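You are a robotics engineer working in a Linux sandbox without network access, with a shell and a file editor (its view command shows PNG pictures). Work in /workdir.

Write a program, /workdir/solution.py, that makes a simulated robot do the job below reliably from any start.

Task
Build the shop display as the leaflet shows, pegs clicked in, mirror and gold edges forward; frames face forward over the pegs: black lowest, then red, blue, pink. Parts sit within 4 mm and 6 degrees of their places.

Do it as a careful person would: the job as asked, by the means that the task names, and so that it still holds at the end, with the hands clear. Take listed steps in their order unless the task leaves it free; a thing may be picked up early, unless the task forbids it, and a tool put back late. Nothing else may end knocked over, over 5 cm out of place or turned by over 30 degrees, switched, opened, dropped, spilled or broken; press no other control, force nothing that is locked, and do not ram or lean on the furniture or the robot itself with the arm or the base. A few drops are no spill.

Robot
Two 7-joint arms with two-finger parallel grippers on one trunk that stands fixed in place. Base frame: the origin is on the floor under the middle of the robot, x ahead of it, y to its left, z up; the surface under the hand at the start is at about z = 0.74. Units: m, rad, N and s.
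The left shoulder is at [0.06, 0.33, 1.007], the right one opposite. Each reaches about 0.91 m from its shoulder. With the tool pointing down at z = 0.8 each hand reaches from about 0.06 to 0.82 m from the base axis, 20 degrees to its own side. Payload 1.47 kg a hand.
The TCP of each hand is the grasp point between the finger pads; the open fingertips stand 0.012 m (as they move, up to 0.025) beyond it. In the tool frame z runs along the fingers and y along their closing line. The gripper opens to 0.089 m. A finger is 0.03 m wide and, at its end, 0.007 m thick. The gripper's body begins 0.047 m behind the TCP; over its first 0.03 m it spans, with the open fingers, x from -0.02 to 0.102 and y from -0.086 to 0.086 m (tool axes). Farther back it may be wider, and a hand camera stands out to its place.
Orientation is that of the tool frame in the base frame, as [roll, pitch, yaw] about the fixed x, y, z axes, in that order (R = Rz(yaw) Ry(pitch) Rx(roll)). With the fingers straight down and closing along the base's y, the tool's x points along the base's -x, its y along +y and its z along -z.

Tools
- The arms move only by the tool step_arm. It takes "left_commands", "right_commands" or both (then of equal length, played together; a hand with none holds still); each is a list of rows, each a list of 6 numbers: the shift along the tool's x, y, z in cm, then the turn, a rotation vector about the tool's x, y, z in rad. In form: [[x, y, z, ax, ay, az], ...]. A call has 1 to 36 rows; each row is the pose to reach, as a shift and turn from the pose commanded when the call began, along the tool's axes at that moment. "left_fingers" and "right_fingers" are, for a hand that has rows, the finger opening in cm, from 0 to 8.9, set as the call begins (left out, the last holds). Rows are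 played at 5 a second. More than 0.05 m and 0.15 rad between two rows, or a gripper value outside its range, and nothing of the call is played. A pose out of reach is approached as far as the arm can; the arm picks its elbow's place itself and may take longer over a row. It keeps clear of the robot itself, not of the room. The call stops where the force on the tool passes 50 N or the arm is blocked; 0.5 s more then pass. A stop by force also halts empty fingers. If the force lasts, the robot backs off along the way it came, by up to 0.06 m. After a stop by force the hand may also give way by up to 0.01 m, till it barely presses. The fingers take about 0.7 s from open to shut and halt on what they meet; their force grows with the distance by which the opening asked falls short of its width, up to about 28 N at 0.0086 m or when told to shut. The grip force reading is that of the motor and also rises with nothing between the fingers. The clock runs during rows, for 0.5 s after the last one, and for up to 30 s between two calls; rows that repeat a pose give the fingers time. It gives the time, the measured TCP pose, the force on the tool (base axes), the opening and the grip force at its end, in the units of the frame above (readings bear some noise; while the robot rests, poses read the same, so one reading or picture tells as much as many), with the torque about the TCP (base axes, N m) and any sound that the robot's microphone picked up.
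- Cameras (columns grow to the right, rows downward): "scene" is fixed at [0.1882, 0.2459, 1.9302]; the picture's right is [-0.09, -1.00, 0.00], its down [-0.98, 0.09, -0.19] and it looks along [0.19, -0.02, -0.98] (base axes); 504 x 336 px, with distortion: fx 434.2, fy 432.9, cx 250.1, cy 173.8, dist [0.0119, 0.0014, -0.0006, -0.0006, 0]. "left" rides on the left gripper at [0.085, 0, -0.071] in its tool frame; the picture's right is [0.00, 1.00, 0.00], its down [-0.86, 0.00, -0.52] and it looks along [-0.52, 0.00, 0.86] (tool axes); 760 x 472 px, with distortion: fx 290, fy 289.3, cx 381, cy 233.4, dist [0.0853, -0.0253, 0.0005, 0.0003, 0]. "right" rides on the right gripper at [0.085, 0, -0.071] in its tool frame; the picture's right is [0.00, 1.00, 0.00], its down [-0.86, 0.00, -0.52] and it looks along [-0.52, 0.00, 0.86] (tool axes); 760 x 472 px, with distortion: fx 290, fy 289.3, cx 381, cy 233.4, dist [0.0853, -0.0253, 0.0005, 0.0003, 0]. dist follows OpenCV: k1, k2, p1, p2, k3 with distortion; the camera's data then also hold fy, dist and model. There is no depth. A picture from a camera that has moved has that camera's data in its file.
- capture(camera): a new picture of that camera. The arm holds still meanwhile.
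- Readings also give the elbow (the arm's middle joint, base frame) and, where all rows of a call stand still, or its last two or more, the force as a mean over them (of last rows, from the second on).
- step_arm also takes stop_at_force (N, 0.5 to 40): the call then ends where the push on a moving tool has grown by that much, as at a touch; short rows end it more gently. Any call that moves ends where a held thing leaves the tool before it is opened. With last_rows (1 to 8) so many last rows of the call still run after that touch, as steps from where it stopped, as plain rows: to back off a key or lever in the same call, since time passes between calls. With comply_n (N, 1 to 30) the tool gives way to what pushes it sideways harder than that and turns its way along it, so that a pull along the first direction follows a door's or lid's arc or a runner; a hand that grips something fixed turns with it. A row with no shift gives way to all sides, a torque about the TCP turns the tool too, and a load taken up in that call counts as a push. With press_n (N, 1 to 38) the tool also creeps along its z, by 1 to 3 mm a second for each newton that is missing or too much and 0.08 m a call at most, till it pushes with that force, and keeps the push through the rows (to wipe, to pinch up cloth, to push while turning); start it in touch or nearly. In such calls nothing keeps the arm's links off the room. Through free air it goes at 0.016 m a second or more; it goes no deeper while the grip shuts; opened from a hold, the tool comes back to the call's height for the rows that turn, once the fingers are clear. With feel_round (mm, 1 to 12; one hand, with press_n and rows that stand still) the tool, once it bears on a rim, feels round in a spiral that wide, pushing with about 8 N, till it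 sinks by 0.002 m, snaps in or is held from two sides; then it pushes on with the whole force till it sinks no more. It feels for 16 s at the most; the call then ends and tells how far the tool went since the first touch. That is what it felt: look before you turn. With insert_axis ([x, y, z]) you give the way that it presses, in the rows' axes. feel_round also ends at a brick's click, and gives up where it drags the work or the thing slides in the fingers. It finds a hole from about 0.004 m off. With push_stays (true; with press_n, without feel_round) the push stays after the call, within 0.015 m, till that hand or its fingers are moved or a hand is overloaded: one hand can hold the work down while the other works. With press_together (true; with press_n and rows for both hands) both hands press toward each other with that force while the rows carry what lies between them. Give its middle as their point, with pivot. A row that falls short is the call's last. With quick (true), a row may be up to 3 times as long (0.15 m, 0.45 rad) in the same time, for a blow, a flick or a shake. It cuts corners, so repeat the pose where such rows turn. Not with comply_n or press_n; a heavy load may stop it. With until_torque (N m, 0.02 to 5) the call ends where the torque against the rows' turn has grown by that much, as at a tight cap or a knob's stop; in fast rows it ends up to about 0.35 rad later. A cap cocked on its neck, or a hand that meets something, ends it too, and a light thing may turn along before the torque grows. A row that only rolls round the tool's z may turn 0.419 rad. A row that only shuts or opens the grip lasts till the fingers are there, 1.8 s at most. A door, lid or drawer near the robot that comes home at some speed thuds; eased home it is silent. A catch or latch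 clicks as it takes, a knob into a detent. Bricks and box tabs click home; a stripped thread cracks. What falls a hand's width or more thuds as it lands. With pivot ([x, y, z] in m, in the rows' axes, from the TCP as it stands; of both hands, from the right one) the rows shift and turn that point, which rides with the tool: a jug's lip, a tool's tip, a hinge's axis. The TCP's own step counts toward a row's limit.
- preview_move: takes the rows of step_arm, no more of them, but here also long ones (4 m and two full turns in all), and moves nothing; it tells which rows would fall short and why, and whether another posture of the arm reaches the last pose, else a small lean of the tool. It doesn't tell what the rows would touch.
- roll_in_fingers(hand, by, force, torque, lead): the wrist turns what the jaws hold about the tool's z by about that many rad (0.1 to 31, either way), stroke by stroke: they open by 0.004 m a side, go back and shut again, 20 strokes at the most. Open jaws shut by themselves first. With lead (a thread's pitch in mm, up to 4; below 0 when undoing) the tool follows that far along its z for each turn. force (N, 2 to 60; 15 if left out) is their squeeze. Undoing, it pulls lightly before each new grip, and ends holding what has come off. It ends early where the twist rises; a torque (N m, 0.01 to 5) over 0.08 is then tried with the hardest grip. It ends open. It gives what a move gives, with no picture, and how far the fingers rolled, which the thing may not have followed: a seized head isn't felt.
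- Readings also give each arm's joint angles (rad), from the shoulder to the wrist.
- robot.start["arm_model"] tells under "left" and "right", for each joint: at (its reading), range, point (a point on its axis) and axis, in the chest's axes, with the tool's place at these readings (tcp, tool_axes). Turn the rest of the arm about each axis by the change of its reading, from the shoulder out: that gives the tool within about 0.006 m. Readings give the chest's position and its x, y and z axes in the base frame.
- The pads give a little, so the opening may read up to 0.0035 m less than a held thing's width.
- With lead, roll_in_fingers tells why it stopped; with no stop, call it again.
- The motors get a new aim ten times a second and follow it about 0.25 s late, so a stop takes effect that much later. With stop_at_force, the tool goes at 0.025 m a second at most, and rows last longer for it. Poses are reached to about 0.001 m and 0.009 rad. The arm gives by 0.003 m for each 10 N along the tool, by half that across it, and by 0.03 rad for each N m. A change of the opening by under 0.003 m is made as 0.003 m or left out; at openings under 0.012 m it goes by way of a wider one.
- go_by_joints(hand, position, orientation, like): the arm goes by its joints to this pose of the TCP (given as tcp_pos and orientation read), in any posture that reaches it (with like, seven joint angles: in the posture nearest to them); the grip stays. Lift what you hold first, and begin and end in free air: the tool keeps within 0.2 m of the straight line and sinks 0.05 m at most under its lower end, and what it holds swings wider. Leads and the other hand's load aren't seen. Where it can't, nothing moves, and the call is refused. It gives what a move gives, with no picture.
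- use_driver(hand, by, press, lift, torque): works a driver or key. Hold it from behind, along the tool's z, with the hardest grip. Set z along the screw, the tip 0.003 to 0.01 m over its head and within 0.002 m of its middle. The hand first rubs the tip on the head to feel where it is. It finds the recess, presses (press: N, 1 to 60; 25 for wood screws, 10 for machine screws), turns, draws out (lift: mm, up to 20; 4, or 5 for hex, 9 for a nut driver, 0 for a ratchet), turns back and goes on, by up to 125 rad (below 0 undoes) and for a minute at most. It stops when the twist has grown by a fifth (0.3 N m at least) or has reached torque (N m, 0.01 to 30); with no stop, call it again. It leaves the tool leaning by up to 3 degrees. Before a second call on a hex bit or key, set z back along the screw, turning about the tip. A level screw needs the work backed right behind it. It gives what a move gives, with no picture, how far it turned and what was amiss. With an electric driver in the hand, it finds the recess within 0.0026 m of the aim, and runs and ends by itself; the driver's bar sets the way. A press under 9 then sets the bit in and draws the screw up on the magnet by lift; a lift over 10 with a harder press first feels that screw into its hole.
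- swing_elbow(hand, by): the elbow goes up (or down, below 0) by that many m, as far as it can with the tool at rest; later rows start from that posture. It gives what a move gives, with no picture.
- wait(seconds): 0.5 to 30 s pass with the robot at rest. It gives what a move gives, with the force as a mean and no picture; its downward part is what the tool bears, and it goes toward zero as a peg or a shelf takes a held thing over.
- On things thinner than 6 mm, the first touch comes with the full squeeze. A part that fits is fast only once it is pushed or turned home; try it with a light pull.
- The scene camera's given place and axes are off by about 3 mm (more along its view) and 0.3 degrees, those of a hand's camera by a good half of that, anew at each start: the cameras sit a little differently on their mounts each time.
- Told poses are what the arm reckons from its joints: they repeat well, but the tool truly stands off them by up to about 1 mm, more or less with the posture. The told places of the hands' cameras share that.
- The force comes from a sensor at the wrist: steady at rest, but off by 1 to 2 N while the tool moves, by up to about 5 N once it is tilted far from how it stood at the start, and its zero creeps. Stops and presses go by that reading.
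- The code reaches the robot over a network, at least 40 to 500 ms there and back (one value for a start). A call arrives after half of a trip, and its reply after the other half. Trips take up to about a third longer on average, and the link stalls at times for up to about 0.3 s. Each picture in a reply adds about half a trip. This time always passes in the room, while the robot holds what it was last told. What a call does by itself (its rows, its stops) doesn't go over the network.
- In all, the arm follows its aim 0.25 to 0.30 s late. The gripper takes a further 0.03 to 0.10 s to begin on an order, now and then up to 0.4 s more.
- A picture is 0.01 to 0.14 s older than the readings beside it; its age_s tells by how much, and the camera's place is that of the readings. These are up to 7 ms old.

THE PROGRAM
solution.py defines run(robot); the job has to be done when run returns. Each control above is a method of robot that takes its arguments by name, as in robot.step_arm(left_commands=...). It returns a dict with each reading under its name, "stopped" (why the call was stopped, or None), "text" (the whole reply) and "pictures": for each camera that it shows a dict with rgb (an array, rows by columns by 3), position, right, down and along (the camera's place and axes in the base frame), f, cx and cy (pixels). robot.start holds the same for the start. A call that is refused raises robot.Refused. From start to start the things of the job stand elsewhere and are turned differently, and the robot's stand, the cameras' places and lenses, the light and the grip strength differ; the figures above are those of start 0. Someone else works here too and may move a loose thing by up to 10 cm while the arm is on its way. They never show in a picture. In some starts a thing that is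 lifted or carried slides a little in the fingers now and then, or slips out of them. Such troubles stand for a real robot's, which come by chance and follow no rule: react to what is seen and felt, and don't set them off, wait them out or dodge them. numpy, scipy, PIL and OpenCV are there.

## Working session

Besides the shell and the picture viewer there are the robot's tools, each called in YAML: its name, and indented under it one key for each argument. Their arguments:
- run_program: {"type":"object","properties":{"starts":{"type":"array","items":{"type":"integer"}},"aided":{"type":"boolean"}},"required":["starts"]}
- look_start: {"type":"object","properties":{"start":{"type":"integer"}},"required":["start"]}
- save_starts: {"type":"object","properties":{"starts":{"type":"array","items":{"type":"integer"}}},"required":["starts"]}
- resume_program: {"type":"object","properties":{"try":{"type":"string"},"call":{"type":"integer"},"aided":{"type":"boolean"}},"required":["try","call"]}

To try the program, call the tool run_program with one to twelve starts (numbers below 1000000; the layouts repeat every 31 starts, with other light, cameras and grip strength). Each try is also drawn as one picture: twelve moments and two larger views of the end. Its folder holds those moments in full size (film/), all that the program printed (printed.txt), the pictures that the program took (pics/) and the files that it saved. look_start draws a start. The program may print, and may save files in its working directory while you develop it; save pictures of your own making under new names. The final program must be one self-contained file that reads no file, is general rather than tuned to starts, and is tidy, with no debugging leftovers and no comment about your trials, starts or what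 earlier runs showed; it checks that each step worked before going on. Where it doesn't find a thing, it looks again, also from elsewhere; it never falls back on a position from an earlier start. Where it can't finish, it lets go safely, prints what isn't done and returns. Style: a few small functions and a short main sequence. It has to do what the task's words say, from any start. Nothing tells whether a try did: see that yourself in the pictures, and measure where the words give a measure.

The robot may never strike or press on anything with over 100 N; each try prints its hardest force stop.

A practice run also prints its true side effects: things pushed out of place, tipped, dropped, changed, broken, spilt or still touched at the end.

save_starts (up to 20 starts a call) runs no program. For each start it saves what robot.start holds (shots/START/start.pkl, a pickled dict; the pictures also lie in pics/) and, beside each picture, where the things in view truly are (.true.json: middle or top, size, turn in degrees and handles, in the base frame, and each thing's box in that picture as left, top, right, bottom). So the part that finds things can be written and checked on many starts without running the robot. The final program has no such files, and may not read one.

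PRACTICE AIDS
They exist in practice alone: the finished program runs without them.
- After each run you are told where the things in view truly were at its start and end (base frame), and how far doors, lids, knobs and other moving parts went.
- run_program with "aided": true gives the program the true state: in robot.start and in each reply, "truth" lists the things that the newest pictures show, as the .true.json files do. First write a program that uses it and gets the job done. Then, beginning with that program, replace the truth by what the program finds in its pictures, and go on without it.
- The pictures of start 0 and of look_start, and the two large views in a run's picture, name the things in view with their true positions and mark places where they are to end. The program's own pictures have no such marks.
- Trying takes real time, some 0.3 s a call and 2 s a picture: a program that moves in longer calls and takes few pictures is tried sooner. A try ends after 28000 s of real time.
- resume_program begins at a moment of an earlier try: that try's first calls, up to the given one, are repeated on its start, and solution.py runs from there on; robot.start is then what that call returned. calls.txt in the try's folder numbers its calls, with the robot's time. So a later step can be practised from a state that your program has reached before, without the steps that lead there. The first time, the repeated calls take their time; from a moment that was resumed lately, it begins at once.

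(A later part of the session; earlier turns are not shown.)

```bash
cd /workdir && cat src/f_plans.py src/g_skills.py
```

```text
# ---------------------------------------------------------------- choosing hands and grasps

HOVER = 0.05
HANDOVER_COST, ASIDE_COST = 7, 5


@dataclass
class Hold:
    arm: Arm
    grasp: np.void


@dataclass
class Plan:
    """How a thing is picked, and either where it is put aside or how it gets to its seat."""
    cost: float = math.inf
    first: Hold = None
    spot: np.ndarray = None
    twin: np.ndarray = None
    second: Hold = None
    meeting: np.ndarray = None


def way_out(tools):
    """The steepest way up along the pads."""
    return unit(Z - tools[..., 2:3, 1] * tools[..., :3, 1] - 0.02 * tools[..., :3, 2])


def hold_costs(arms, places, grasps, taking, obstacles):
    """By arm, place and grasp: the cost of taking or leaving a part there; infinite where the hand can't."""
    tools = (places[:, None] @ grasps['entry' if taking else 'tool']).reshape(-1, 4, 4)
    hands = moved(grasps['taking' if taking else 'leaving'], places[:, None]).reshape(len(tools), -1)
    lowest = hands['pose'][..., 2, 3] - (np.abs(hands['pose'][..., 2, :3]) * hands['half']).sum(-1)
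    live, gaps, ways = np.flatnonzero(lowest.min(1) > TABLE + 0.5 * MM), np.full(len(tools), 6 * MM), way_out(tools)
    for rise in (0, 0.008, 0.018, 0.032, HOVER):
        if len(live):
            gaps[live] = np.minimum(gaps[live], clearance(moved(hands[live], pose(rise * ways[live])), obstacles, 6 * MM))
            live = live[gaps[live] > 0.5 * MM]
    costs = np.full((len(arms), len(tools)), math.inf)
    for row, arm in zip(costs, arms if len(live) else ()):
        joints, reached = arm.chain.solve(tools[live])
        above, reached_above = arm.chain.solve(pose(HOVER * ways[live]) @ tools[live])
        reached &= reached_above & (np.abs(above - joints).max(1) < 0.8) & (np.abs(above[:, 6]) < arm.chain.high[6] - 0.07)
        reached &= clearance(arm.chain.links(joints), joined([TOP, BASES, obstacles]), MM) > 0
        row[live[reached]] = (np.maximum(strain(joints), strain(above)) + 3 * (1 - gaps[live] / (6 * MM)) ** 2)[reached]
    return costs.reshape(len(arms), len(places), -1) + grasps['cost']


def cheapest(costs, count):
    """The indices of the lowest finite costs."""
    order = np.argsort(costs, axis=None)[:count]
    return list(zip(*np.unravel_index(order[np.isfinite(costs.ravel()[order])], costs.shape)))


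class Seating:
    """For each arm and grasp: what it costs to get the held part into its seat, if need be by the other hand."""

    def __init__(self, bench, seat, site, obstacles):
        self.grasps, twins = seat.kind.grasps, seat.kind.twins
        costs = hold_costs(bench.arms, site @ seat.at @ twins, self.grasps, False, obstacles) + seat.shunned[:, None]
        self.twins, self.direct = twins[costs.argmin(1)], costs.min(1)
        self.costs, self.takers = self.direct.copy(), np.full(self.direct.shape, -1)
        square = np.abs(self.grasps['entry'] - self.grasps['tool']).max((1, 2)) < 1e-6
        for hand, taker in cheapest(np.where(square, self.direct, math.inf), 24):
            gaps = clearance(self.grasps['leaving'], self.grasps['taking'][taker], 6 * MM)
            apart = self.grasps['tool'][:, :3, 2] @ self.grasps['tool'][taker, :3, 2] < 0.4
            costs = HANDOVER_COST + self.direct[hand, taker] + self.grasps['cost'] + 3 * (1 - gaps / (6 * MM)) ** 2
            better = apart & (gaps > 0.9 * MM) & (costs < self.costs[1 - hand])
            self.costs[1 - hand, better], self.takers[1 - hand, better] = costs[better], taker


def meeting_place(bench, thing, first, second):
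    """A low pose of the part, over a clear piece of the bench, in which both hands can hold it; or None."""
    count, holds = 400, (first, second)
    backs = [-hold.grasp['tool'][:3, 2] for hold in holds]
    across = unit(backs[0] - backs[1]) * first.arm.sign
    up = unit(np.cross(np.cross(across, backs[0] + backs[1] + 0.01 * first.grasp['tool'][:3, 0]), across))
    upright = inverse(pose_of(np.cross(across, up), across, up, thing.kind.shape.centre))
    places = pose(RANDOM.uniform((0.33, -0.25, 0.79), (0.62, 0.25, 1.08), (count, 3)), RANDOM.normal(size=(count, 3)) * 0.35) @ upright
    obstacles, centres = joined([TOP, bench.boxes(thing), BASES]), place(places, thing.kind.shape.centre)
    below = moved(box('grey', 50, 50, (0, 100)), pose(centres * (1, 1, 0) + TABLE * Z))
    costs = 12 * centres[:, 2] - 30 * clearance(below, obstacles[1:], 0.06) + 30 * np.maximum(0, 0.15 - within(bench.outline, centres))
    costs[clearance(moved(thing.kind.shape.boxes, places), obstacles) < 0.025] = math.inf
    links = []
    for hold in holds:
        tools = places @ hold.grasp['tool']
        for back in (HOVER, 0):
            joints, reached = hold.arm.chain.solve(tools @ pose(-back * Z))
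            bodies = np.hstack([moved(hold.grasp['taking'], pose(-back * tools[:, :3, 2]) @ places), hold.arm.chain.links(joints)])
            costs += np.where(reached & (clearance(bodies, obstacles) > 0.025), strain(joints, 1) / 2, math.inf)
        links.append(hold.arm.chain.links(joints, 0))
    return next((places[k] for k, in cheapest(costs, 30) if clearance(links[0][[k]], links[1][k])[0] > 0.02), None)


def plan_seating(bench, thing, picks, seating):
    for hand, grasp in cheapest(picks + seating.costs, 4):
        first, taker = Hold(bench.arms[hand], seating.grasps[grasp]), seating.takers[hand, grasp]
        plan = Plan((picks + seating.costs)[hand, grasp], first, twin=seating.twins[hand, grasp])
        if taker >= 0:
            plan.second, plan.twin = Hold(bench.arms[1 - hand], seating.grasps[taker]), seating.twins[1 - hand, taker]
            plan.meeting = meeting_place(bench, thing, first, plan.second)
        if taker < 0 or plan.meeting is not None:
            return plan
    return Plan()


def free_spots(bench, thing, resting, obstacles, count):
    """Poses like the resting one on clear pieces of the bench, away from its edge."""
    hull, tries = thing.kind.hull, 25 * count
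    at = RANDOM.uniform(np.r_[bench.outline.min(0), 0], (0.78, bench.outline[:, 1].max(), 0), (tries, 3))
    spots = pose(at, np.outer(RANDOM.uniform(0, 2 * math.pi, tries), Z)) @ pose(-resting[:3, 3] * (1, 1, 0)) @ resting
    spots = spots[within(bench.outline, place(spots, corners(hull)[0])).min(1) > 0.035]
    return spots[clearance(moved(hull, spots), obstacles) > 0.025][:count]


def plan_resting(bench, thing, picks, seating, later, resting):
    now, grasps = bench.boxes(thing), thing.kind.grasps
    firsts = np.unique([grasp for row in picks for grasp, in cheapest(row, 8)])
    spots = free_spots(bench, thing, resting, joined([now, later]), 160)
    if not len(firsts) or not len(spots):
        return Plan()
    puts = hold_costs(bench.arms, spots, grasps[firsts], False, now) + picks[:, None, firsts]
    keep = [k for k, in cheapest(puts.min((0, 2)) + 3 * RANDOM.random(len(spots)), 70)]
    from_above = grasps['entry'][:, :3, 2] @ resting[2, :3] < -0.2
    seconds = np.unique([grasp for row in seating.costs for grasp, in cheapest(np.where(from_above, row, math.inf), 14)])
    if not keep or not len(seconds):
        return Plan()
    onward = (hold_costs(bench.arms, spots[keep], grasps[seconds], True, later) + seating.costs[:, None, seconds]).min((0, 2))
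    edge = 20 * np.maximum(0, 0.12 - within(bench.outline, spots[keep, :3, 3]))
    costs = ASIDE_COST + puts[:, keep] + (onward + edge + length((spots[keep] - thing.pose)[:, :2, 3]))[:, None]
    for hand, spot, grasp in cheapest(costs, 1):
        return Plan(costs[hand, spot, grasp], Hold(bench.arms[hand], grasps[firsts[grasp]]), spots[keep[spot]])
    return Plan()


def plan_aside(bench, thing, picks, seating, later):
    """Puts a thing where it can be taken to its seat from, with the later obstacles round it."""
    rests = thing.kind.resting[list({0, thing.kind.nearest_rest(thing.pose)})]
    return min((plan_resting(bench, thing, picks, seating, later, resting) for resting in rests), key=lambda plan: plan.cost)


def pick_costs(bench, thing, obstacles):
    return hold_costs(bench.arms, thing.pose[None], thing.kind.grasps, True, obstacles)[:, 0] + thing.shunned


def best_plan(bench, thing, seating):
    obstacles = bench.boxes(thing)
    picks = pick_costs(bench, thing, obstacles)
    plan = plan_seating(bench, thing, picks, seating)
    if plan.cost > picks.min() + ASIDE_COST + seating.costs.min() + 2:
        plan = min(plan, plan_aside(bench, thing, picks, seating, obstacles), key=lambda each: each.cost)
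    return plan


def display_before(bench, seat, site):
    """The boxes of all that will stand in the display when this seat's turn comes."""
    return joined(moved(each.kind.shape.boxes, site @ each.at) for each in bench.seats[:bench.seats.index(seat)])


def reach_costs(bench, sites):
    """For each pose of the plinth: how much harder than need be the seats above the side panels are to reach."""
    costs, fixtures = np.zeros(len(sites)), bench.boxes(bench.plinth, *bench.parts())
    for seat in bench.seats[:2:-1]:
        grasps, live = seat.kind.grasps, np.isfinite(costs)
        grasps = grasps[clearance(moved(grasps['leaving'], seat.at), display_before(bench, seat, np.eye(4)), MM) > 0.5 * MM]
        grasps = grasps[np.argsort(grasps['cost'])[:60]]
        if live.any():
            costs[live] += hold_costs(bench.arms, sites[live] @ seat.at, grasps, False, fixtures).min((0, 2)) - grasps['cost'][0]
    return costs


def swept_plinth(bench, site):
    """The room that the plinth needs on its way to a site."""
    return moved(bench.plinth.kind.hull, straight(bench.plinth.pose, site, 0.025)).ravel()


def dish_spots(bench):
    """Where the dish is, and then the clear spots to which it could be slid without being out of its place."""
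    steps = [(0.042 * math.cos(way), 0.042 * math.sin(way), 0, 0, 0, turn) for way in np.arange(0, 6.2, 0.2) for turn in (0, 0.25, -0.25)]
    spots = nudged(bench.dish.origin, np.zeros(3), np.array(steps))
    clear = clearance(moved(DISH.boxes, spots), bench.boxes(bench.dish)) > 6 * MM
    return np.r_[[bench.dish.pose], spots[clear & (within(bench.outline, place(spots, DISH.corners)).min(1) > 0.01)]]


def choose_site(bench):
    """Where to build: None for where the plinth stands, or a nearer place if some seats are hard to reach from there."""
    here, count = settled(bench, bench.plinth, bench.plinth.pose), 2000
    stay = reach_costs(bench, here[None])[0]
    if stay < 5:
        return None
    steps = RANDOM.uniform((-0.22, -0.08, 0, 0, 0, -0.35), (0, 0.08, 0, 0, 0, 0.35), (count, 6)) * RANDOM.random((count, 1)) ** 0.5
    if bench.site is not None:
        steps[0] = np.r_[(bench.site - here)[:3, 3], turn_of(bench.site @ inverse(here))]
    ways = nudged(here, np.zeros(3), steps[:, None] * np.linspace(0.2, 1, 5)[:, None])
    sweeps, hull = moved(bench.plinth.kind.hull, ways)[..., 0], corners(bench.plinth.kind.hull)[0]
    free = clearance(sweeps, bench.boxes(bench.plinth, bench.dish, *bench.parts())) > 6 * MM
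    free &= within(bench.outline, place(ways[:, -1], hull)).min(1) > 0.02
    order = np.argsort((steps[:, 0] + 0.08 * RANDOM.random(count)) - (np.arange(count) == 0))
    for spots, gain in (([bench.dish.pose], 3), (dish_spots(bench), 12)):
        room = np.max([clearance(sweeps, moved(DISH.boxes, spot)) for spot in spots], 0)
        picked = order[(free & (room > 6 * MM))[order]][:400:5]
        if len(picked):
            crowd = sum(clearance(sweeps[picked], thing.boxes()) < 0.012 for thing in bench.loose() if not thing.lost)
            costs = reach_costs(bench, ways[picked, -1]) + 20 * length(steps[picked, :3]) + 12 * np.abs(steps[picked, 5]) + 2 * crowd
            if costs.min() + gain < stay:
                return ways[picked[costs.argmin()], -1]
    return None


# ---------------------------------------------------------------- picking, handing over and seating

def close_on(arm, thing, grasp):
    """Shuts the fingers on a thing, which the pads draw to their middle."""
    arm.set_fingers(0)
    if abs(arm.width - grasp['width']) > 2.5 * MM + thing.kind.wobble * 0.08:
        raise Trouble(f'the fingers missed the {thing.kind.name}')
    meant = inverse(grasp['tool'])
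    error = place(inverse(arm.pose) @ thing.pose, grasp['at']) - place(meant, grasp['at'])
    arm.held, arm.grip = thing, pose(error * (1, 0, 1)) @ meant


def let_go(arm, away=None):
    """Opens the fingers a little and draws the hand back."""
    arm.held = None
    arm.set_fingers(arm.width + RELEASE)
    arm.shift(HOVER * (way_out(arm.aim) if away is None else away), 0.012)


def take_hold(bench, thing, hold):
    """Brings the open fingers round a thing and shuts them, looking on the way whether it is still there."""
    arm, grasp = hold.arm, hold.grasp

    def goal(back=0):
        tool = thing.pose @ grasp['entry']
        return pose(back * way_out(tool)) @ tool

    def look_again(tolerance, enough):
        planned, view = goal(), bench.look(arm)
        track(bench, thing, [view], enough=enough)
        if thing.lost or np.greater(offset(goal(), planned, 0.02 * Z), (tolerance, 25 * tolerance)).any():
            raise Trouble(f'the {thing.kind.name} is not where it was')
        return view

    shun(bench, thing, hold)
    bench.travel(arm, goal(HOVER), grasp['opening'])
    view = look_again(0.014, SEEN)
    for other in bench.loose():
        if other is not thing and not other.lost and clearance(moved(grasp['taking'], thing.pose)[None], other.boxes())[0] < 0.015:
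            track(bench, other, [view])
    if np.isinf(hold_costs([arm], thing.pose[None], grasp[None], True, bench.boxes(thing))):
        raise Trouble(f'there is no room round the {thing.kind.name}')
    try:
        arm.creep([goal(HOVER), goal()], 0.005, 6)
        if thing.kind.shape is not PEG:
            look_again(0.006, 0.7 * SEEN)
        if offset(arm.pose, goal())[0] > 1.5 * MM:
            arm.creep([goal()], 0.003, 6)
        if offset(arm.pose, goal())[0] > 3 * MM:
            raise Trouble(f'the fingers met something at the {thing.kind.name}')
        close_on(arm, thing, grasp)
    except Trouble:
        thing.lost = True
        arm.set_fingers(grasp['opening'])
        arm.shift(HOVER * way_out(arm.aim))
        raise


def shun(bench, owner, hold):
    """Makes a hold that is being tried at a thing or a seat, and those like it, dearer for the next time."""
    apart, angle = offset(owner.kind.grasps['entry'], hold.grasp['entry'])
    owner.shunned[bench.arms.index(hold.arm)] += 2.5 * np.exp(-apart / 0.02 - angle / 0.5)


def pick(bench, thing, hold):
    take_hold(bench, thing, hold)
    thing.fallen, thing.origin, thing.shunned = False, thing.pose, 0 * thing.shunned
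    hold.arm.shift(0.04 * Z, 0.008)


def reach_in(giver, taker, grasp):
    """Moves the taker's open fingers round the held thing. Where they come near the giver's, it goes by touching them."""
    thing, goal = giver.held, giver.held.pose @ grasp['tool']
    gap = clearance(moved(fingers(grasp['opening']), goal)[None], moved(fingers(giver.width), giver.pose))[0]
    if not taker.creep([goal @ pose(-0.03 * Z), goal @ pose(-0.006 * Z)], 0.005, 5):
        if gap < 3 * MM and taker.creep([goal @ pose((gap + 0.005) * Z)], 0.0015, 3):
            thing.pose = pose(np.clip((inverse(goal) @ taker.pose)[2, 3] - gap, -5 * MM, 5 * MM) * goal[:3, 2]) @ thing.pose
        taker.creep([thing.pose @ grasp['tool']], 0.003, 8)
    return offset(taker.pose, thing.pose @ grasp['tool'])[0] < 2.5 * MM


def take_over(bench, giver, hold):
    """Brings the other hand round the held thing, going by its own camera, and shuts it."""
    thing, taker, grasp, play = giver.held, hold.arm, hold.grasp, Play(1.5 * MM, 0.02, 1.5 * MM, 0.02)
    track_held(bench, giver, aside=False)
    bench.travel(taker, thing.pose @ grasp['tool'] @ pose(-0.035 * Z), grasp['opening'])
    giver.set_fingers(0)
    found = refit(thing.kind.shape, [bench.look(taker)], bench.boxes(thing), [thing.pose], play, replace(play, shift=4 * MM, lift=4 * MM))
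    thing.pose = found.pose if found.share > SEEN else thing.pose
    if reach_in(giver, taker, grasp):
        with contextlib.suppress(Trouble):
            close_on(taker, thing, grasp)
    if not taker.held:
        taker.set_fingers(grasp['opening'])
        taker.shift(-0.04 * taker.aim[:3, 2])
        giver.set_fingers(0)


def hand_over(bench, plan):
    giver, taker = plan.first.arm, plan.second.arm
    bench.travel(giver, plan.meeting @ inverse(giver.grip))
    for _ in range(3):
        take_over(bench, giver, plan.second)
        if taker.held:
            let_go(giver, -giver.aim[:3, 2])
            return taker.set_fingers(0)
    raise Trouble(f'the {giver.held.kind.name} could not be handed over')


def put_down(bench, arm, spot):
    thing = arm.held
    bench.travel(arm, raised(spot, 0.035) @ inverse(arm.grip))
    track_held(bench, arm)
    goal = spot @ inverse(arm.grip)
    arm.creep([raised(goal, 0.03), raised(goal, 0.008)], 0.005, 3)
    arm.creep([raised(goal, -0.5 * MM)], 0.002, 3)
    if (arm.pose - goal)[2, 3] > 0.008:
        arm.shift(0.03 * Z)
        track_held(bench, arm, True)
        raise Trouble(f'something is in the way of putting the {thing.kind.name} down')
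    let_go(arm)
    thing.pose = settled(bench, thing, thing.pose)
    track(bench, thing, [bench.look(arm)])


def seat_pose(bench, seat, views):
    """Where a seat is, going by the whole display and then by the parts that bear it."""
    track(bench, bench.plinth, views, 0.004)
    if bench.plinth.lost:
        track(bench, bench.plinth, views, 0.05)
    others, play = bench.boxes(*(each.thing for each in seat.on)), Play(0.4 * MM, 0.002, 0.2 * MM, 0.0005)
    found = fit(shape_of(*seat.on), views, others, bench.plinth.pose, play, pivot=seat.at[:3, 3])
    return (found.pose if found.share > SEEN else bench.plinth.pose) @ seat.at


def misfit(thing, where):
    """How far a thing is from a pose, as a share of what is let pass."""
    shape, poses = thing.kind.shape, where @ thing.kind.twins
    apart, angles = offset(thing.pose, poses, shape.centre)
    angles = math.acos(min(1, thing.pose[:3, 2] @ where[:3, 2])) / 3 if shape is PEG else angles
    proud = place(thing.pose - poses, shape.corners)[..., 2].max(1) * bool(thing.kind.push)
    return np.maximum(np.maximum(apart, 0.85 * proud) / (3.2 * MM), angles / 0.08).min()


def touch_down(arm, home, clear, beyond=1.5 * MM):
    """Comes down on a pose from so far above it till the load touches something, and tells how far above the pose that is."""
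    over = raised(home, clear)
    arm.creep([raised(arm.pose, max(0, (over - arm.pose)[2, 3])), over, over, raised(home, -beyond)], 0.0013, 3.5)
    return (arm.pose - home)[2, 3]


def work_in(arm, kind, home, step):
    """Lowers a part to its home pose, and tells whether it gets there. From the rim it is tried to each side, and then felt in."""
    def height():
        return (arm.pose - home)[2, 3] / MM

    def sinks(aside):
        touch_down(arm, pose(aside) @ home, (min(height(), kind.depth) + 2.5) * MM)
        if kind.push and not kind.drop and 1.2 < height() < min(kind.depth - 0.7, 6.6):
            arm.bear(0.7 * kind.push, 2)
            arm.bear(1, 1)
        return height() < min(0.55 * kind.depth, 6.6)

    if not sinks(np.zeros(3)) and kind.push:
        along = unit(np.cross(Z, arm.pose[:3, 1]))
        along *= step * math.copysign(1, np.cross((arm.load - arm.idle)[1], Z) @ along)
        if not any(sinks(side * along) for side in ((0, 1, -1) if kind.sidestep else (1, -1, 0))):
            arm.feel_round(kind.push)
    return height() < 3


def find_hole(arm, kind, home, along):
    """Touches the shelf beside the hole with the peg, and tells whether the peg then sinks below that at the hole."""
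    home = raised(home, touch_down(arm, pose(0.009 * along) @ home, (arm.pose - home)[2, 3], 0.006) - kind.depth * MM)
    if touch_down(arm, home, (kind.depth + 2.5) * MM) > 2.8 * MM:
        arm.feel_round(kind.push)
    return -MM < (arm.pose - home)[2, 3] < 2.8 * MM


def insert(bench, arm, seat, twin):
    """Brings the held part into its seat, looking again at each stage, and lets go once it is seen or felt to be in."""
    thing, kind, where = arm.held, seat.kind, bench.plinth.pose @ seat.at

    def goal(above, ahead=0):
        return where @ pose(np.array([0, -ahead, above + kind.drop]) * MM) @ twin @ inverse(arm.grip)

    def look_again(aside=None):
        nonlocal where
        where = seat_pose(bench, seat, track_held(bench, arm, aside))
        return misfit(thing, raised(where, kind.drop * MM)) < (1 if kind.push else 0.65 + 0.1 * tried)

    def lower(step):
        if bench.plinth.lost or offset(arm.pose, goal(kind.depth + 26, kind.sidestep))[0] > 0.014:
            return False
        near = goal(kind.depth + 5, kind.sidestep / 4)
        if arm.creep([goal(kind.depth + 20, kind.sidestep), goal(kind.depth + 8, kind.sidestep), near], 0.005, 5):
            look_again(True)
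            return False
        arm.settle()
        look_again(False)
        if bench.plinth.lost or offset(arm.pose, goal(kind.depth + 5))[0] > 0.007:
            return False
        if kind.shape is PEG:
            return find_hole(arm, kind, goal(0), where[:3, 0])
        return work_in(arm, kind, goal(0), step) and kind.push and look_again(False) or look_again(True)

    for tried, step in enumerate((1.8, 3, 1.3, 2.2, 3.8)[:3 if kind.shape is PEG else 5]):
        bench.travel(arm, goal(kind.depth + 26, kind.sidestep))
        start = arm.aim
        look_again(True if tried and kind.shape is PEG else None)
        if lower(step * MM):
            let_go(arm)
            thing.pose = raised(thing.pose, -kind.drop * MM)
            return where
        arm.shift((start - arm.aim)[2, 3] * Z, 0.006)
        arm.settle()
        if bench.plinth.lost:
            bench.park(arm)
            seek(bench, bench.plinth)
            where = bench.plinth.pose @ seat.at
    raise Trouble(f'the {kind.name} does not go into its place')


def click_in(arm, top):
    """Presses on the top of a peg with the shut fingertips, harder each time, and tells whether it has clicked."""
    touch, clicks = pose(top + tip_of(0) * Z - arm.aim[:3, 3]) @ arm.aim, arm.clicks
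    arm.play(arm.through([raised(touch, 0.02), raised(touch, 0.02), raised(touch, 0.01)], 0.008), 0)
    arm.settle()
    if arm.creep([raised(touch, 0.006), raised(touch, -0.004)], 0.002, 4):
        start = arm.pose
        for force in (17, 27, 36, 44):
            if arm.clicks == clicks and offset(arm.pose, start)[0] < 3.5 * MM:
                arm.bear(force, 2 if force < 25 else 3)
    arm.play(arm.through([raised(touch, 0.04)], 0.012), 0.03)
    return arm.clicks > clicks


def sits_right(bench, seat, thing, views):
    """Measures a part against its seat."""
    where, shape, others = seat_pose(bench, seat, views), thing.kind.shape, bench.boxes(thing)
    play = Play(2.5 * MM, 5 * MM / shape.size, 2.5 * MM, 2.5 * MM / shape.size)
    found = refit(shape, views, others, [thing.pose], play, replace(play, shift=4 * MM, lift=4 * MM))
    if shape is MIRROR:
        found.pose = glass_side(found.pose, views, others)
    thing.pose, thing.lost = found.pose if found.share > SEEN else thing.pose, found.share < 1.7 * SEEN
    return not bench.plinth.lost and found.share > SEEN and misfit(thing, where) < seat.leeway


def confirm(bench, seat, thing, views):
    """Enters a part in its seat if views of its face show it there. If not, it counts as loose again."""
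    seat.thing = None
    points, distance = place(bench.plinth.pose @ seat.at, thing.kind.shape.corners), 0.15 + thing.kind.shape.size / 2
    if all(abs(unit(view.camera[:3, 3] - thing.centre()) @ thing.pose[:3, :3] @ thing.kind.face) < 0.3 for view in views):
        views = [*views, look_at(bench, points, distance, views)]
    right = sits_right(bench, seat, thing, views) or sits_right(bench, seat, thing, look_round(bench, points, distance))
    seat.leeway, thing.fallen = min(1.05, seat.leeway + 0.15), not right
    if not right:
        raise Trouble(f'the {thing.kind.name} does not sit right')
    bench.enter(seat, thing)


def draw(bench, thing, handles, site):
    """Takes hold of a thing by one of these handles and draws it over the bench to a site."""
    grasps, motion = handles[0].kind.grasps, site @ inverse(settled(bench, thing, thing.pose))
    costs = np.array([pick_costs(bench, handle, bench.boxes(handle)) for handle in handles])
    ends = np.array([motion @ handle.pose for handle in handles])
    costs += hold_costs(bench.arms, ends, grasps, False, bench.boxes(thing, *handles)).swapaxes(0, 1)
    for handle, hand, grasp in cheapest(costs, 1):
        arm = bench.arms[hand]
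        take_hold(bench, handles[handle], Hold(arm, grasps[grasp]))
        start = arm.pose
        arm.creep([motion @ arm.aim], 0.004, 16)
        bench.note(thing, arm.pose @ inverse(start) @ thing.pose)
        let_go(arm)
        track(bench, thing, [bench.look(arm)], 0.02)


def draw_display(bench):
    """Draws the display to its site by a side panel or, while the dish is in the way, slides that aside."""
    spots = dish_spots(bench)
    gaps = clearance(moved(DISH.boxes, spots), swept_plinth(bench, bench.site))
    if gaps[0] < 4 * MM:
        draw(bench, bench.dish, [bench.dish], spots[gaps.argmax()])
    else:
        draw(bench, bench.plinth, [seat.thing for seat in bench.seats[1:3]], bench.site)


def draw_shelf(bench, thing):
    """Presses the shut fingertips on a shelf that is out of reach, and draws it to where it can be picked."""
    presses, around, shifts = pinches((0, 5, 7), X, -Z, 0, 0, spare=0), bench.boxes(thing), np.linspace(-0.12, 0.12, 13)
    places = thing.pose @ pose(np.outer(shifts, Y))
    ways = moved(thing.kind.hull, raised(thing.pose, 2 * MM) @ pose(np.linspace(0, shifts, 5).T[..., None] * Y))[..., 0]
    picks = hold_costs(bench.arms, places, thing.kind.grasps, True, around).min((0, 2)) + 10 * np.abs(shifts)
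    costs = sum(hold_costs(bench.arms, each, presses, True, around) for each in (thing.pose[None], places))
    for hand, end, press in cheapest(costs + np.where(clearance(ways, around) > MM, picks, math.inf)[:, None], 1):
        arm, tool, motion = bench.arms[hand], thing.pose @ presses[press]['tool'], places[end] @ inverse(thing.pose)
        bench.travel(arm, raised(tool, HOVER), 0)
        if not arm.creep([raised(tool, 0.006)], 0.005, 3):
            arm.creep([raised(tool, -0.005)], 0.002, 3)
            arm.bear(5, 2)
            arm.creep([motion @ arm.pose], 0.004, 10)
            thing.pose = pose((arm.pose - tool)[:3, 3] * (1, 1, 0)) @ thing.pose
        arm.play(arm.through([raised(arm.aim, HOVER)], 0.012))
        return track(bench, thing, [bench.look(arm)], 0.04)
    raise Trouble('the hands can not get at the shelf')
```

```bash
cd /workdir && cp -r src src_029 && cat dev/rp.py && cat dev/lg.py && grep -n "bring\|TROUBLE\|GAVE\|misfit" runs/029_start47/log.txt | head -120
```

```text
# replay helpers for traced runs
import sys; sys.path.insert(0,'/workdir'); sys.path.insert(0,'/workdir/dev')
from dv import *; from geo import loadpic; from mont import mont; import pickle,re,time
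S=load('h'); np.set_printoptions(precision=2,suppress=True,linewidth=170)
class Run:
    def __init__(r,name):
        r.dir='/workdir/runs/'+(name if 'start' in name else name.replace('_','_start')); r.ev=[]; f=open(r.dir+'/events.pkl','rb')
        while True:
            try: r.ev.append(pickle.load(f))
            except Exception: break
        mine=[f'{int(m[1]):03d}_{m[2]}' for m in (re.match(r'\s*\d+ #(\d+)\s+picture (\w+)',l) for l in open(r.dir+'/log.txt')) if m]
        files=sorted((p[:-4] for p in glob.glob(r.dir+'/pics/*.png') if not p.split('/')[-1].startswith('000')),key=lambda p:int(p.split('/')[-1].split('_')[0]))
        r.files=dict(zip(mine,files)); r.cache={}
    def view(r,v):
        key=(v[0],v[1].tobytes())
        if key not in r.cache: r.cache[key]=S.View(loadpic(r.files[v[0]]),*v[1:])
        return r.cache[key]
    def at(r,call,kind=None): return [e for e in r.ev if e['call']==call and e['kind']!='state' and kind in (None,e['kind'])]
    def args(r,e): return shape(e['boxes']),[r.view(v) for v in e['views']],e['others'],*[S.Play(**a) if isinstance(a,dict) else a for a in e['args']]
    def pic(r,call): return [f for k,f in r.files.items() if int(k.split('_')[0])==call][0]+'.png'
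    def bench(r,call,name=None):
        e=[e for e in r.ev if e['kind']=='state' and e['call']<=call and name in (None,e['name'])][-1]; s=int(r.dir.split('start')[1])%31
        class R: start=pickle.load(open(f'/workdir/shots/{s}/start.pkl','rb'))
        B=S.Bench(R); B.outline=e['outline']; kinds={**S.KINDS,**{k.name:k for g in S.STOCK for k,_ in g}}
        for n,p,l,f,k in e['things']:
            B.things.append(S.Thing(kinds[n],p,l,f))
            if k is not None: B.seats[k].thing=B.things[-1]
        for a,(aim,q,w,m,g) in zip(B.arms,e['arms']): a.aim=a.pose=aim; a.joints=q; a.width=w; a.mount=m; a.gain=g
        return B
_shapes={}
def shape(boxes):
    for sh in [k.shape for k in S.KINDS.values()]:
        if sh.boxes.shape==boxes.shape and (sh.boxes['paint']==boxes['paint']).all() and np.abs(sh.boxes['pose']-boxes['pose']).max()<0.002: return sh
    if boxes.tobytes() not in _shapes: _shapes[boxes.tobytes()]=S.Shape(boxes)
    return _shapes[boxes.tobytes()]
def ov(v,items,others=None,sc=2,crop=True,pad=40):
    im=overlay(S,v,items,others,sc)[::-1,::-1]
    if crop:
        px,d=v.project(np.concatenate([S.place(T,sh.corners) for sh,T in items])); px=px[d>0.02]
        if len(px):
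            a=np.clip(px.min(0)-pad,0,[700,420]).astype(int)*sc; b=np.maximum(np.clip(px.max(0)+pad,0,[760,472]).astype(int)*sc,a+50); im=im[a[1]:b[1],a[0]:b[0]]
    return im.copy()
def show(r,calls,kinds=('refit','fit','find'),W=620,cols=3,out='view/a.png',pad=30):
    ims,labels=[],[]
    for c in calls:
        c,idx=(c if isinstance(c,tuple) else (c,None))
        for k,e in enumerate(r.at(c)):
            if e['kind'] in kinds and (idx is None or k==idx):
                sh,vs,others,*_=r.args(e)
                for v in vs[:3]:
                    im=ov(v,[(sh,e['result']['pose'])],others,3,True,pad); s=min(W/im.shape[1],W*0.65/im.shape[0])
                    ims.append(cv2.resize(im,None,fx=s,fy=s,interpolation=cv2.INTER_AREA if s<1 else cv2.INTER_CUBIC)); labels.append(f"{c}.{k} {e['result']['matched']/(e['result']['expected']+4):.2f}")
    mont(ims,min(cols,len(ims)),out,labels=labels)
if __name__=='__main__':
    show(Run(sys.argv[1]),[tuple(map(int,a.split('.'))) if '.' in a else int(a) for a in sys.argv[2:]])
import sys,re
# lg.py RUN from to : compact log
run=sys.argv[1]; a=int(sys.argv[2]) if len(sys.argv)>2 else 0; b=int(sys.argv[3]) if len(sys.argv)>3 else 10**9; deep=int(sys.argv[4]) if len(sys.argv)>4 else 99
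out=[]
for l in open('/workdir/runs/'+run.replace('_','_start')+'/log.txt'):
    m=re.match(r'\s*(\d+) #(\d+)\s*?( *)(\S.*)',l[:].rstrip())
    if not m: out.append(l.rstrip()); continue
    t,c=int(m[1]),int(m[2]); s=m[4]; depth=len(l[12:])-len(l[12:].lstrip())
    if not a<=c<=b or depth>deep and 'TROUBLE' not in s: continue
    if s.startswith(('picture','seat_pose')): continue
    s=re.sub(r' cpu 0\.\d','',s); s=re.sub(r' q\(.*\)','',s); s=re.sub(r'; the commanded pose.*','',s); s=re.sub(r'stopped in row (\d+) \(\w+ hand\):',r'STOP\1',s)
    s=s.replace('the force on the tool changed by as much as was asked','touch').replace('stop_at_force','saf').replace('refit share ','').replace('(0 0 0) yaw 0.0 tilt 0.0','').replace('est-true','e-t').replace('-0.0','0').replace('0.0 ','0 ')
    if out and (s.startswith('=') or m[4].startswith('refit') and re.search(r'\btrack',out[-1]) and 'moved' not in out[-1] or m[4].startswith('step') and re.match(r'\S+ +(move|close_on|let_go|feel_down)',out[-1])): out[-1]+=' '+s
    else: out.append(f'{c}'+' '*(1+depth)+s)
print('\n'.join(out))
105:    74 #21      TROUBLE the peg is not where it was
109:    74 #21      TROUBLE the hands can not get at the shelf
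155:   102 #29      TROUBLE the hands can not get at the shelf
157:   102 #29  bring seat side panel (78 9 8)
196:   135 #38    misfit 11.86 (-1.1 -0.0 37.9) (0.0 0.0 0.2)
209:   138 #40    misfit 5.41 (-0.1 0.3 17.3) (0.0 -0.0 0.2)
224:   142 #42    misfit 0.06 (-0.1 0.2 -0.0) (0.1 0.1 -0.1)
244:   151 #47     misfit 0.27 (-0.4 -0.5 -0.6) (0.2 -0.3 0.0)
246:   151 #47  bring seat side panel (-78 9 8)
281:   166 #56    misfit 11.91 (0.4 -0.2 38.1) (0.1 0.1 0.3)
294:   168 #58    misfit 5.31 (0.3 -0.1 17.0) (0.0 0.1 0.2)
309:   173 #60    misfit 0.13 (0.1 0.3 -0.2) (0.1 0.0 -0.1)
329:   182 #65     misfit 0.20 (0.2 0.1 -0.6) (0.1 -0.2 0.1)
337:   182 #65      TROUBLE the hands can not get at the shelf
370:   217 #75      TROUBLE the hands can not get at the shelf
405:   244 #84      TROUBLE the hands can not get at the shelf
442:   273 #94      TROUBLE the hands can not get at the shelf
444:   273 #94  bring seat shelf (0 -77 42)
484:   306 #104   misfit 9.58 (-0.4 -4.4 30.4) (-0.4 0.6 0.0)
497:   309 #106   misfit 3.38 (-0.1 -1.0 10.8) (0.2 0.2 0.2)
517:   315 #111   misfit 0.67 (0.0 -0.5 1.4) (-0.0 -0.7 0.0)
532:   319 #114    misfit 0.18 (-0.3 -0.5 -0.1) (0.0 0.3 -0.1)
534:   319 #114 bring seat shelf (0 -27 70)
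559:   336 #123  TROUBLE the shelf slipped out of the fingers
600:   363 #131 bring seat shelf (0 -27 70)
669:   422 #154   misfit 9.16 (1.8 -3.9 29.0) (-0.1 -3.4 -0.3)
682:   425 #156   misfit 2.54 (0.2 -1.3 7.6) (-0.2 -1.2 0.2)
702:   433 #161   misfit 0.59 (-1.8 -0.1 0.5) (0.1 0.4 0.3)
717:   436 #164    misfit 0.45 (-0.9 -0.1 -1.1) (0.1 -0.1 -0.2)
719:   436 #164 bring seat shelf (0 23 98)
761:   464 #175   misfit 9.48 (1.7 -3.6 30.1) (0.0 0.3 -0.2)
774:   466 #177   misfit 2.98 (0.3 -1.7 9.4) (0.3 -0.2 -0.3)
789:   470 #179   misfit 0.20 (-0.2 -0.5 0.1) (0.2 0.4 -0.1)
804:   474 #182    misfit 0.26 (-0.0 -0.1 -0.8) (0.2 -0.3 0.1)
806:   474 #182 bring seat shelf (0 73 126)
825:   497 #190 bring seat shelf (0 73 126)
860:   516 #199   misfit 9.81 (1.0 -4.7 31.0) (0.0 -0.2 -0.1)
873:   518 #201   misfit 3.14 (0.2 -1.2 10.0) (0.1 0.5 -0.1)
888:   522 #203   misfit 0.13 (-0.1 0.0 0.0) (0.1 -0.3 -0.1)
903:   526 #206    misfit 0.36 (-1.0 -0.1 -0.6) (0.1 -0.3 0.1)
905:   526 #206 bring seat peg (0 -88 42)
966:   590 #228   misfit 10.05 (1.2 1.1 32.1) (0.1 0.2 -0.5)
979:   592 #230   misfit 2.84 (1.1 -0.1 9.0) (-0.2 -0.0 0.2)
1005:   629 #245 bring seat peg (0 -38 70)
1068:   689 #268   misfit 9.60 (0.4 0.1 30.7) (0.3 -0.1 0.2)
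1081:   691 #270   misfit 3.11 (-0.2 0.4 9.9) (-0.4 0.1 0.2)
1119:   721 #288    misfit 0.21 (0.1 0.5 -0.5) (-0.4 2.1 -6.3)
1121:   721 #288 bring seat peg (0 12 98)
1163:   756 #302 bring seat peg (0 12 98)
1205:   791 #316 bring seat peg (0 12 98)
1275:   863 #340   misfit 9.64 (0.6 -0.2 30.8) (0.2 -0.0 0.1)
1288:   866 #342   misfit 3.20 (0.2 -0.1 10.2) (0.2 0.0 0.1)
1313:   897 #356 bring seat peg (0 62 126)
1378:   958 #379   misfit 9.72 (-0.9 0.2 31.1) (0.1 0.2 0.1)
1391:   961 #381   misfit 3.28 (0.3 -0.2 10.5) (0.2 -0.1 0.1)
1410:   983 #391 bring seat mirror (0 109 124)
1448:  1013 #401   misfit 18.53 (-0.6 1.9 59.3) (-0.1 -0.7 -0.2)
1461:  1015 #403   misfit 12.12 (0.7 0.1 38.8) (0.1 -0.4 -0.5)
1478:  1030 #407   misfit 1.12 (0.1 3.6 0.1) (2.5 -0.3 -0.7)
1498:  1040 #411   misfit 0.62 (-0.2 2.0 -0.3) (2.7 0.4 -0.1)
1513:  1044 #414    misfit 0.78 (-1.2 1.8 -1.2) (1.9 0.5 0.0)
1515:  1044 #414 bring seat header (0 109 224)
1553:  1064 #422   misfit 11.85 (2.8 0.3 37.8) (0.2 0.4 0.4)
1566:  1067 #424   misfit 5.32 (0.5 0.0 17.0) (-0.3 0.1 -0.0)
1581:  1072 #426   misfit 0.27 (-0.7 0.1 -0.5) (0.4 -0.2 -0.1)
1601:  1081 #431    misfit 0.45 (-0.2 1.0 -1.0) (0.5 -0.0 0.2)
1603:  1081 #431 bring seat name plate (0 -116 10)
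1637:  1100 #439   misfit 9.67 (-1.8 1.2 30.9) (0.2 0.1 -0.2)
1650:  1103 #441   misfit 3.50 (0.0 0.1 11.2) (-0.1 -0.1 0.0)
1666:  1110 #444   misfit 0.61 (1.6 0.3 -1.2) (0.0 -0.3 0.3)
1686:  1122 #449    misfit 0.37 (1.2 0.3 0.1) (0.4 0.2 0.3)
1688:  1122 #449 bring seat black frame (0 -86 47)
1729:  1158 #460   misfit 13.11 (-1.3 0.1 41.9) (0.1 -0.1 0.7)
1742:  1160 #462   misfit 6.76 (0.5 0.3 21.6) (0.2 -0.2 0.1)
1765:  1178 #467   misfit 0.33 (-0.8 0.4 0.6) (-0.2 0.1 -0.2)
1785:  1190 #472    misfit 0.25 (-0.8 0.2 0.1) (0.2 -0.2 -0.0)
1787:  1190 #472 bring seat red frame (0 -36 75)
1824:  1213 #482   misfit 12.88 (0.1 1.1 41.2) (-0.8 -0.1 -0.5)
1837:  1215 #484   misfit 6.66 (0.7 0.6 21.3) (-0.3 0.1 -0.1)
1860:  1230 #489   misfit 0.30 (-0.6 0.3 0.7) (1.3 0.1 -0.1)
1880:  1241 #494    misfit 0.30 (-0.4 0.6 0.6) (0.4 -0.0 -0.7)
1882:  1241 #494 bring seat blue frame (0 14 103)
1920:  1272 #508 bring seat blue frame (0 14 103)
1966:  1307 #520   misfit 13.03 (-0.2 1.0 41.7) (1.6 0.4 1.1)
1979:  1309 #522   misfit 6.81 (0.7 0.3 21.8) (0.3 -0.2 0.2)
2002:  1325 #527   misfit 0.71 (-2.2 0.7 -0.4) (-0.5 0.1 -0.4)
2018:  1330 #530   misfit 13.08 (1.5 2.0 41.8) (0.7 -0.3 -0.3)
2031:  1332 #532   misfit 6.56 (-0.2 -0.5 21.0) (0.1 0.1 0.3)
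2054:  1348 #537   misfit 0.50 (-1.1 1.2 -0.1) (0.2 0.1 -0.5)
2075:  1362 #543    misfit 0.56 (-1.4 1.2 -0.2) (0.1 0.3 -0.3)
2077:  1362 #543 bring seat pink frame (0 64 131)
2113:  1383 #553   misfit 13.19 (0.6 1.8 42.2) (-0.3 -0.3 -0.0)
2126:  1385 #555   misfit 6.83 (-0.4 -0.3 21.8) (-0.2 0.3 0.1)
2149:  1402 #560   misfit 0.37 (-0.7 -0.2 1.0) (0.2 -0.2 -0.2)
2169:  1412 #565    misfit 0.36 (-0.9 -0.2 0.7) (0.0 -0.2 -0.2)
2199:  1442 #573    misfit 0.20 (-0.4 -0.2 -0.5) (0.3 -0.0 0.2)
2215:  1451 #575    misfit 0.12 (0.1 0.4 -0.1) (0.5 -0.1 0.1)
2231:  1457 #577    misfit 0.26 (-0.8 0.1 0.1) (-0.2 0.1 -0.1)
2242:  1457 #577    misfit 0.22 (-0.4 0.4 0.4) (-0.3 0.1 -0.4)
2253:  1457 #577    misfit 0.46 (-1.3 0.7 0.2) (-0.1 -0.1 -0.4)
2264:  1457 #577    misfit 0.27 (-0.9 0.1 0.1) (-0.3 -0.1 0.1)
```

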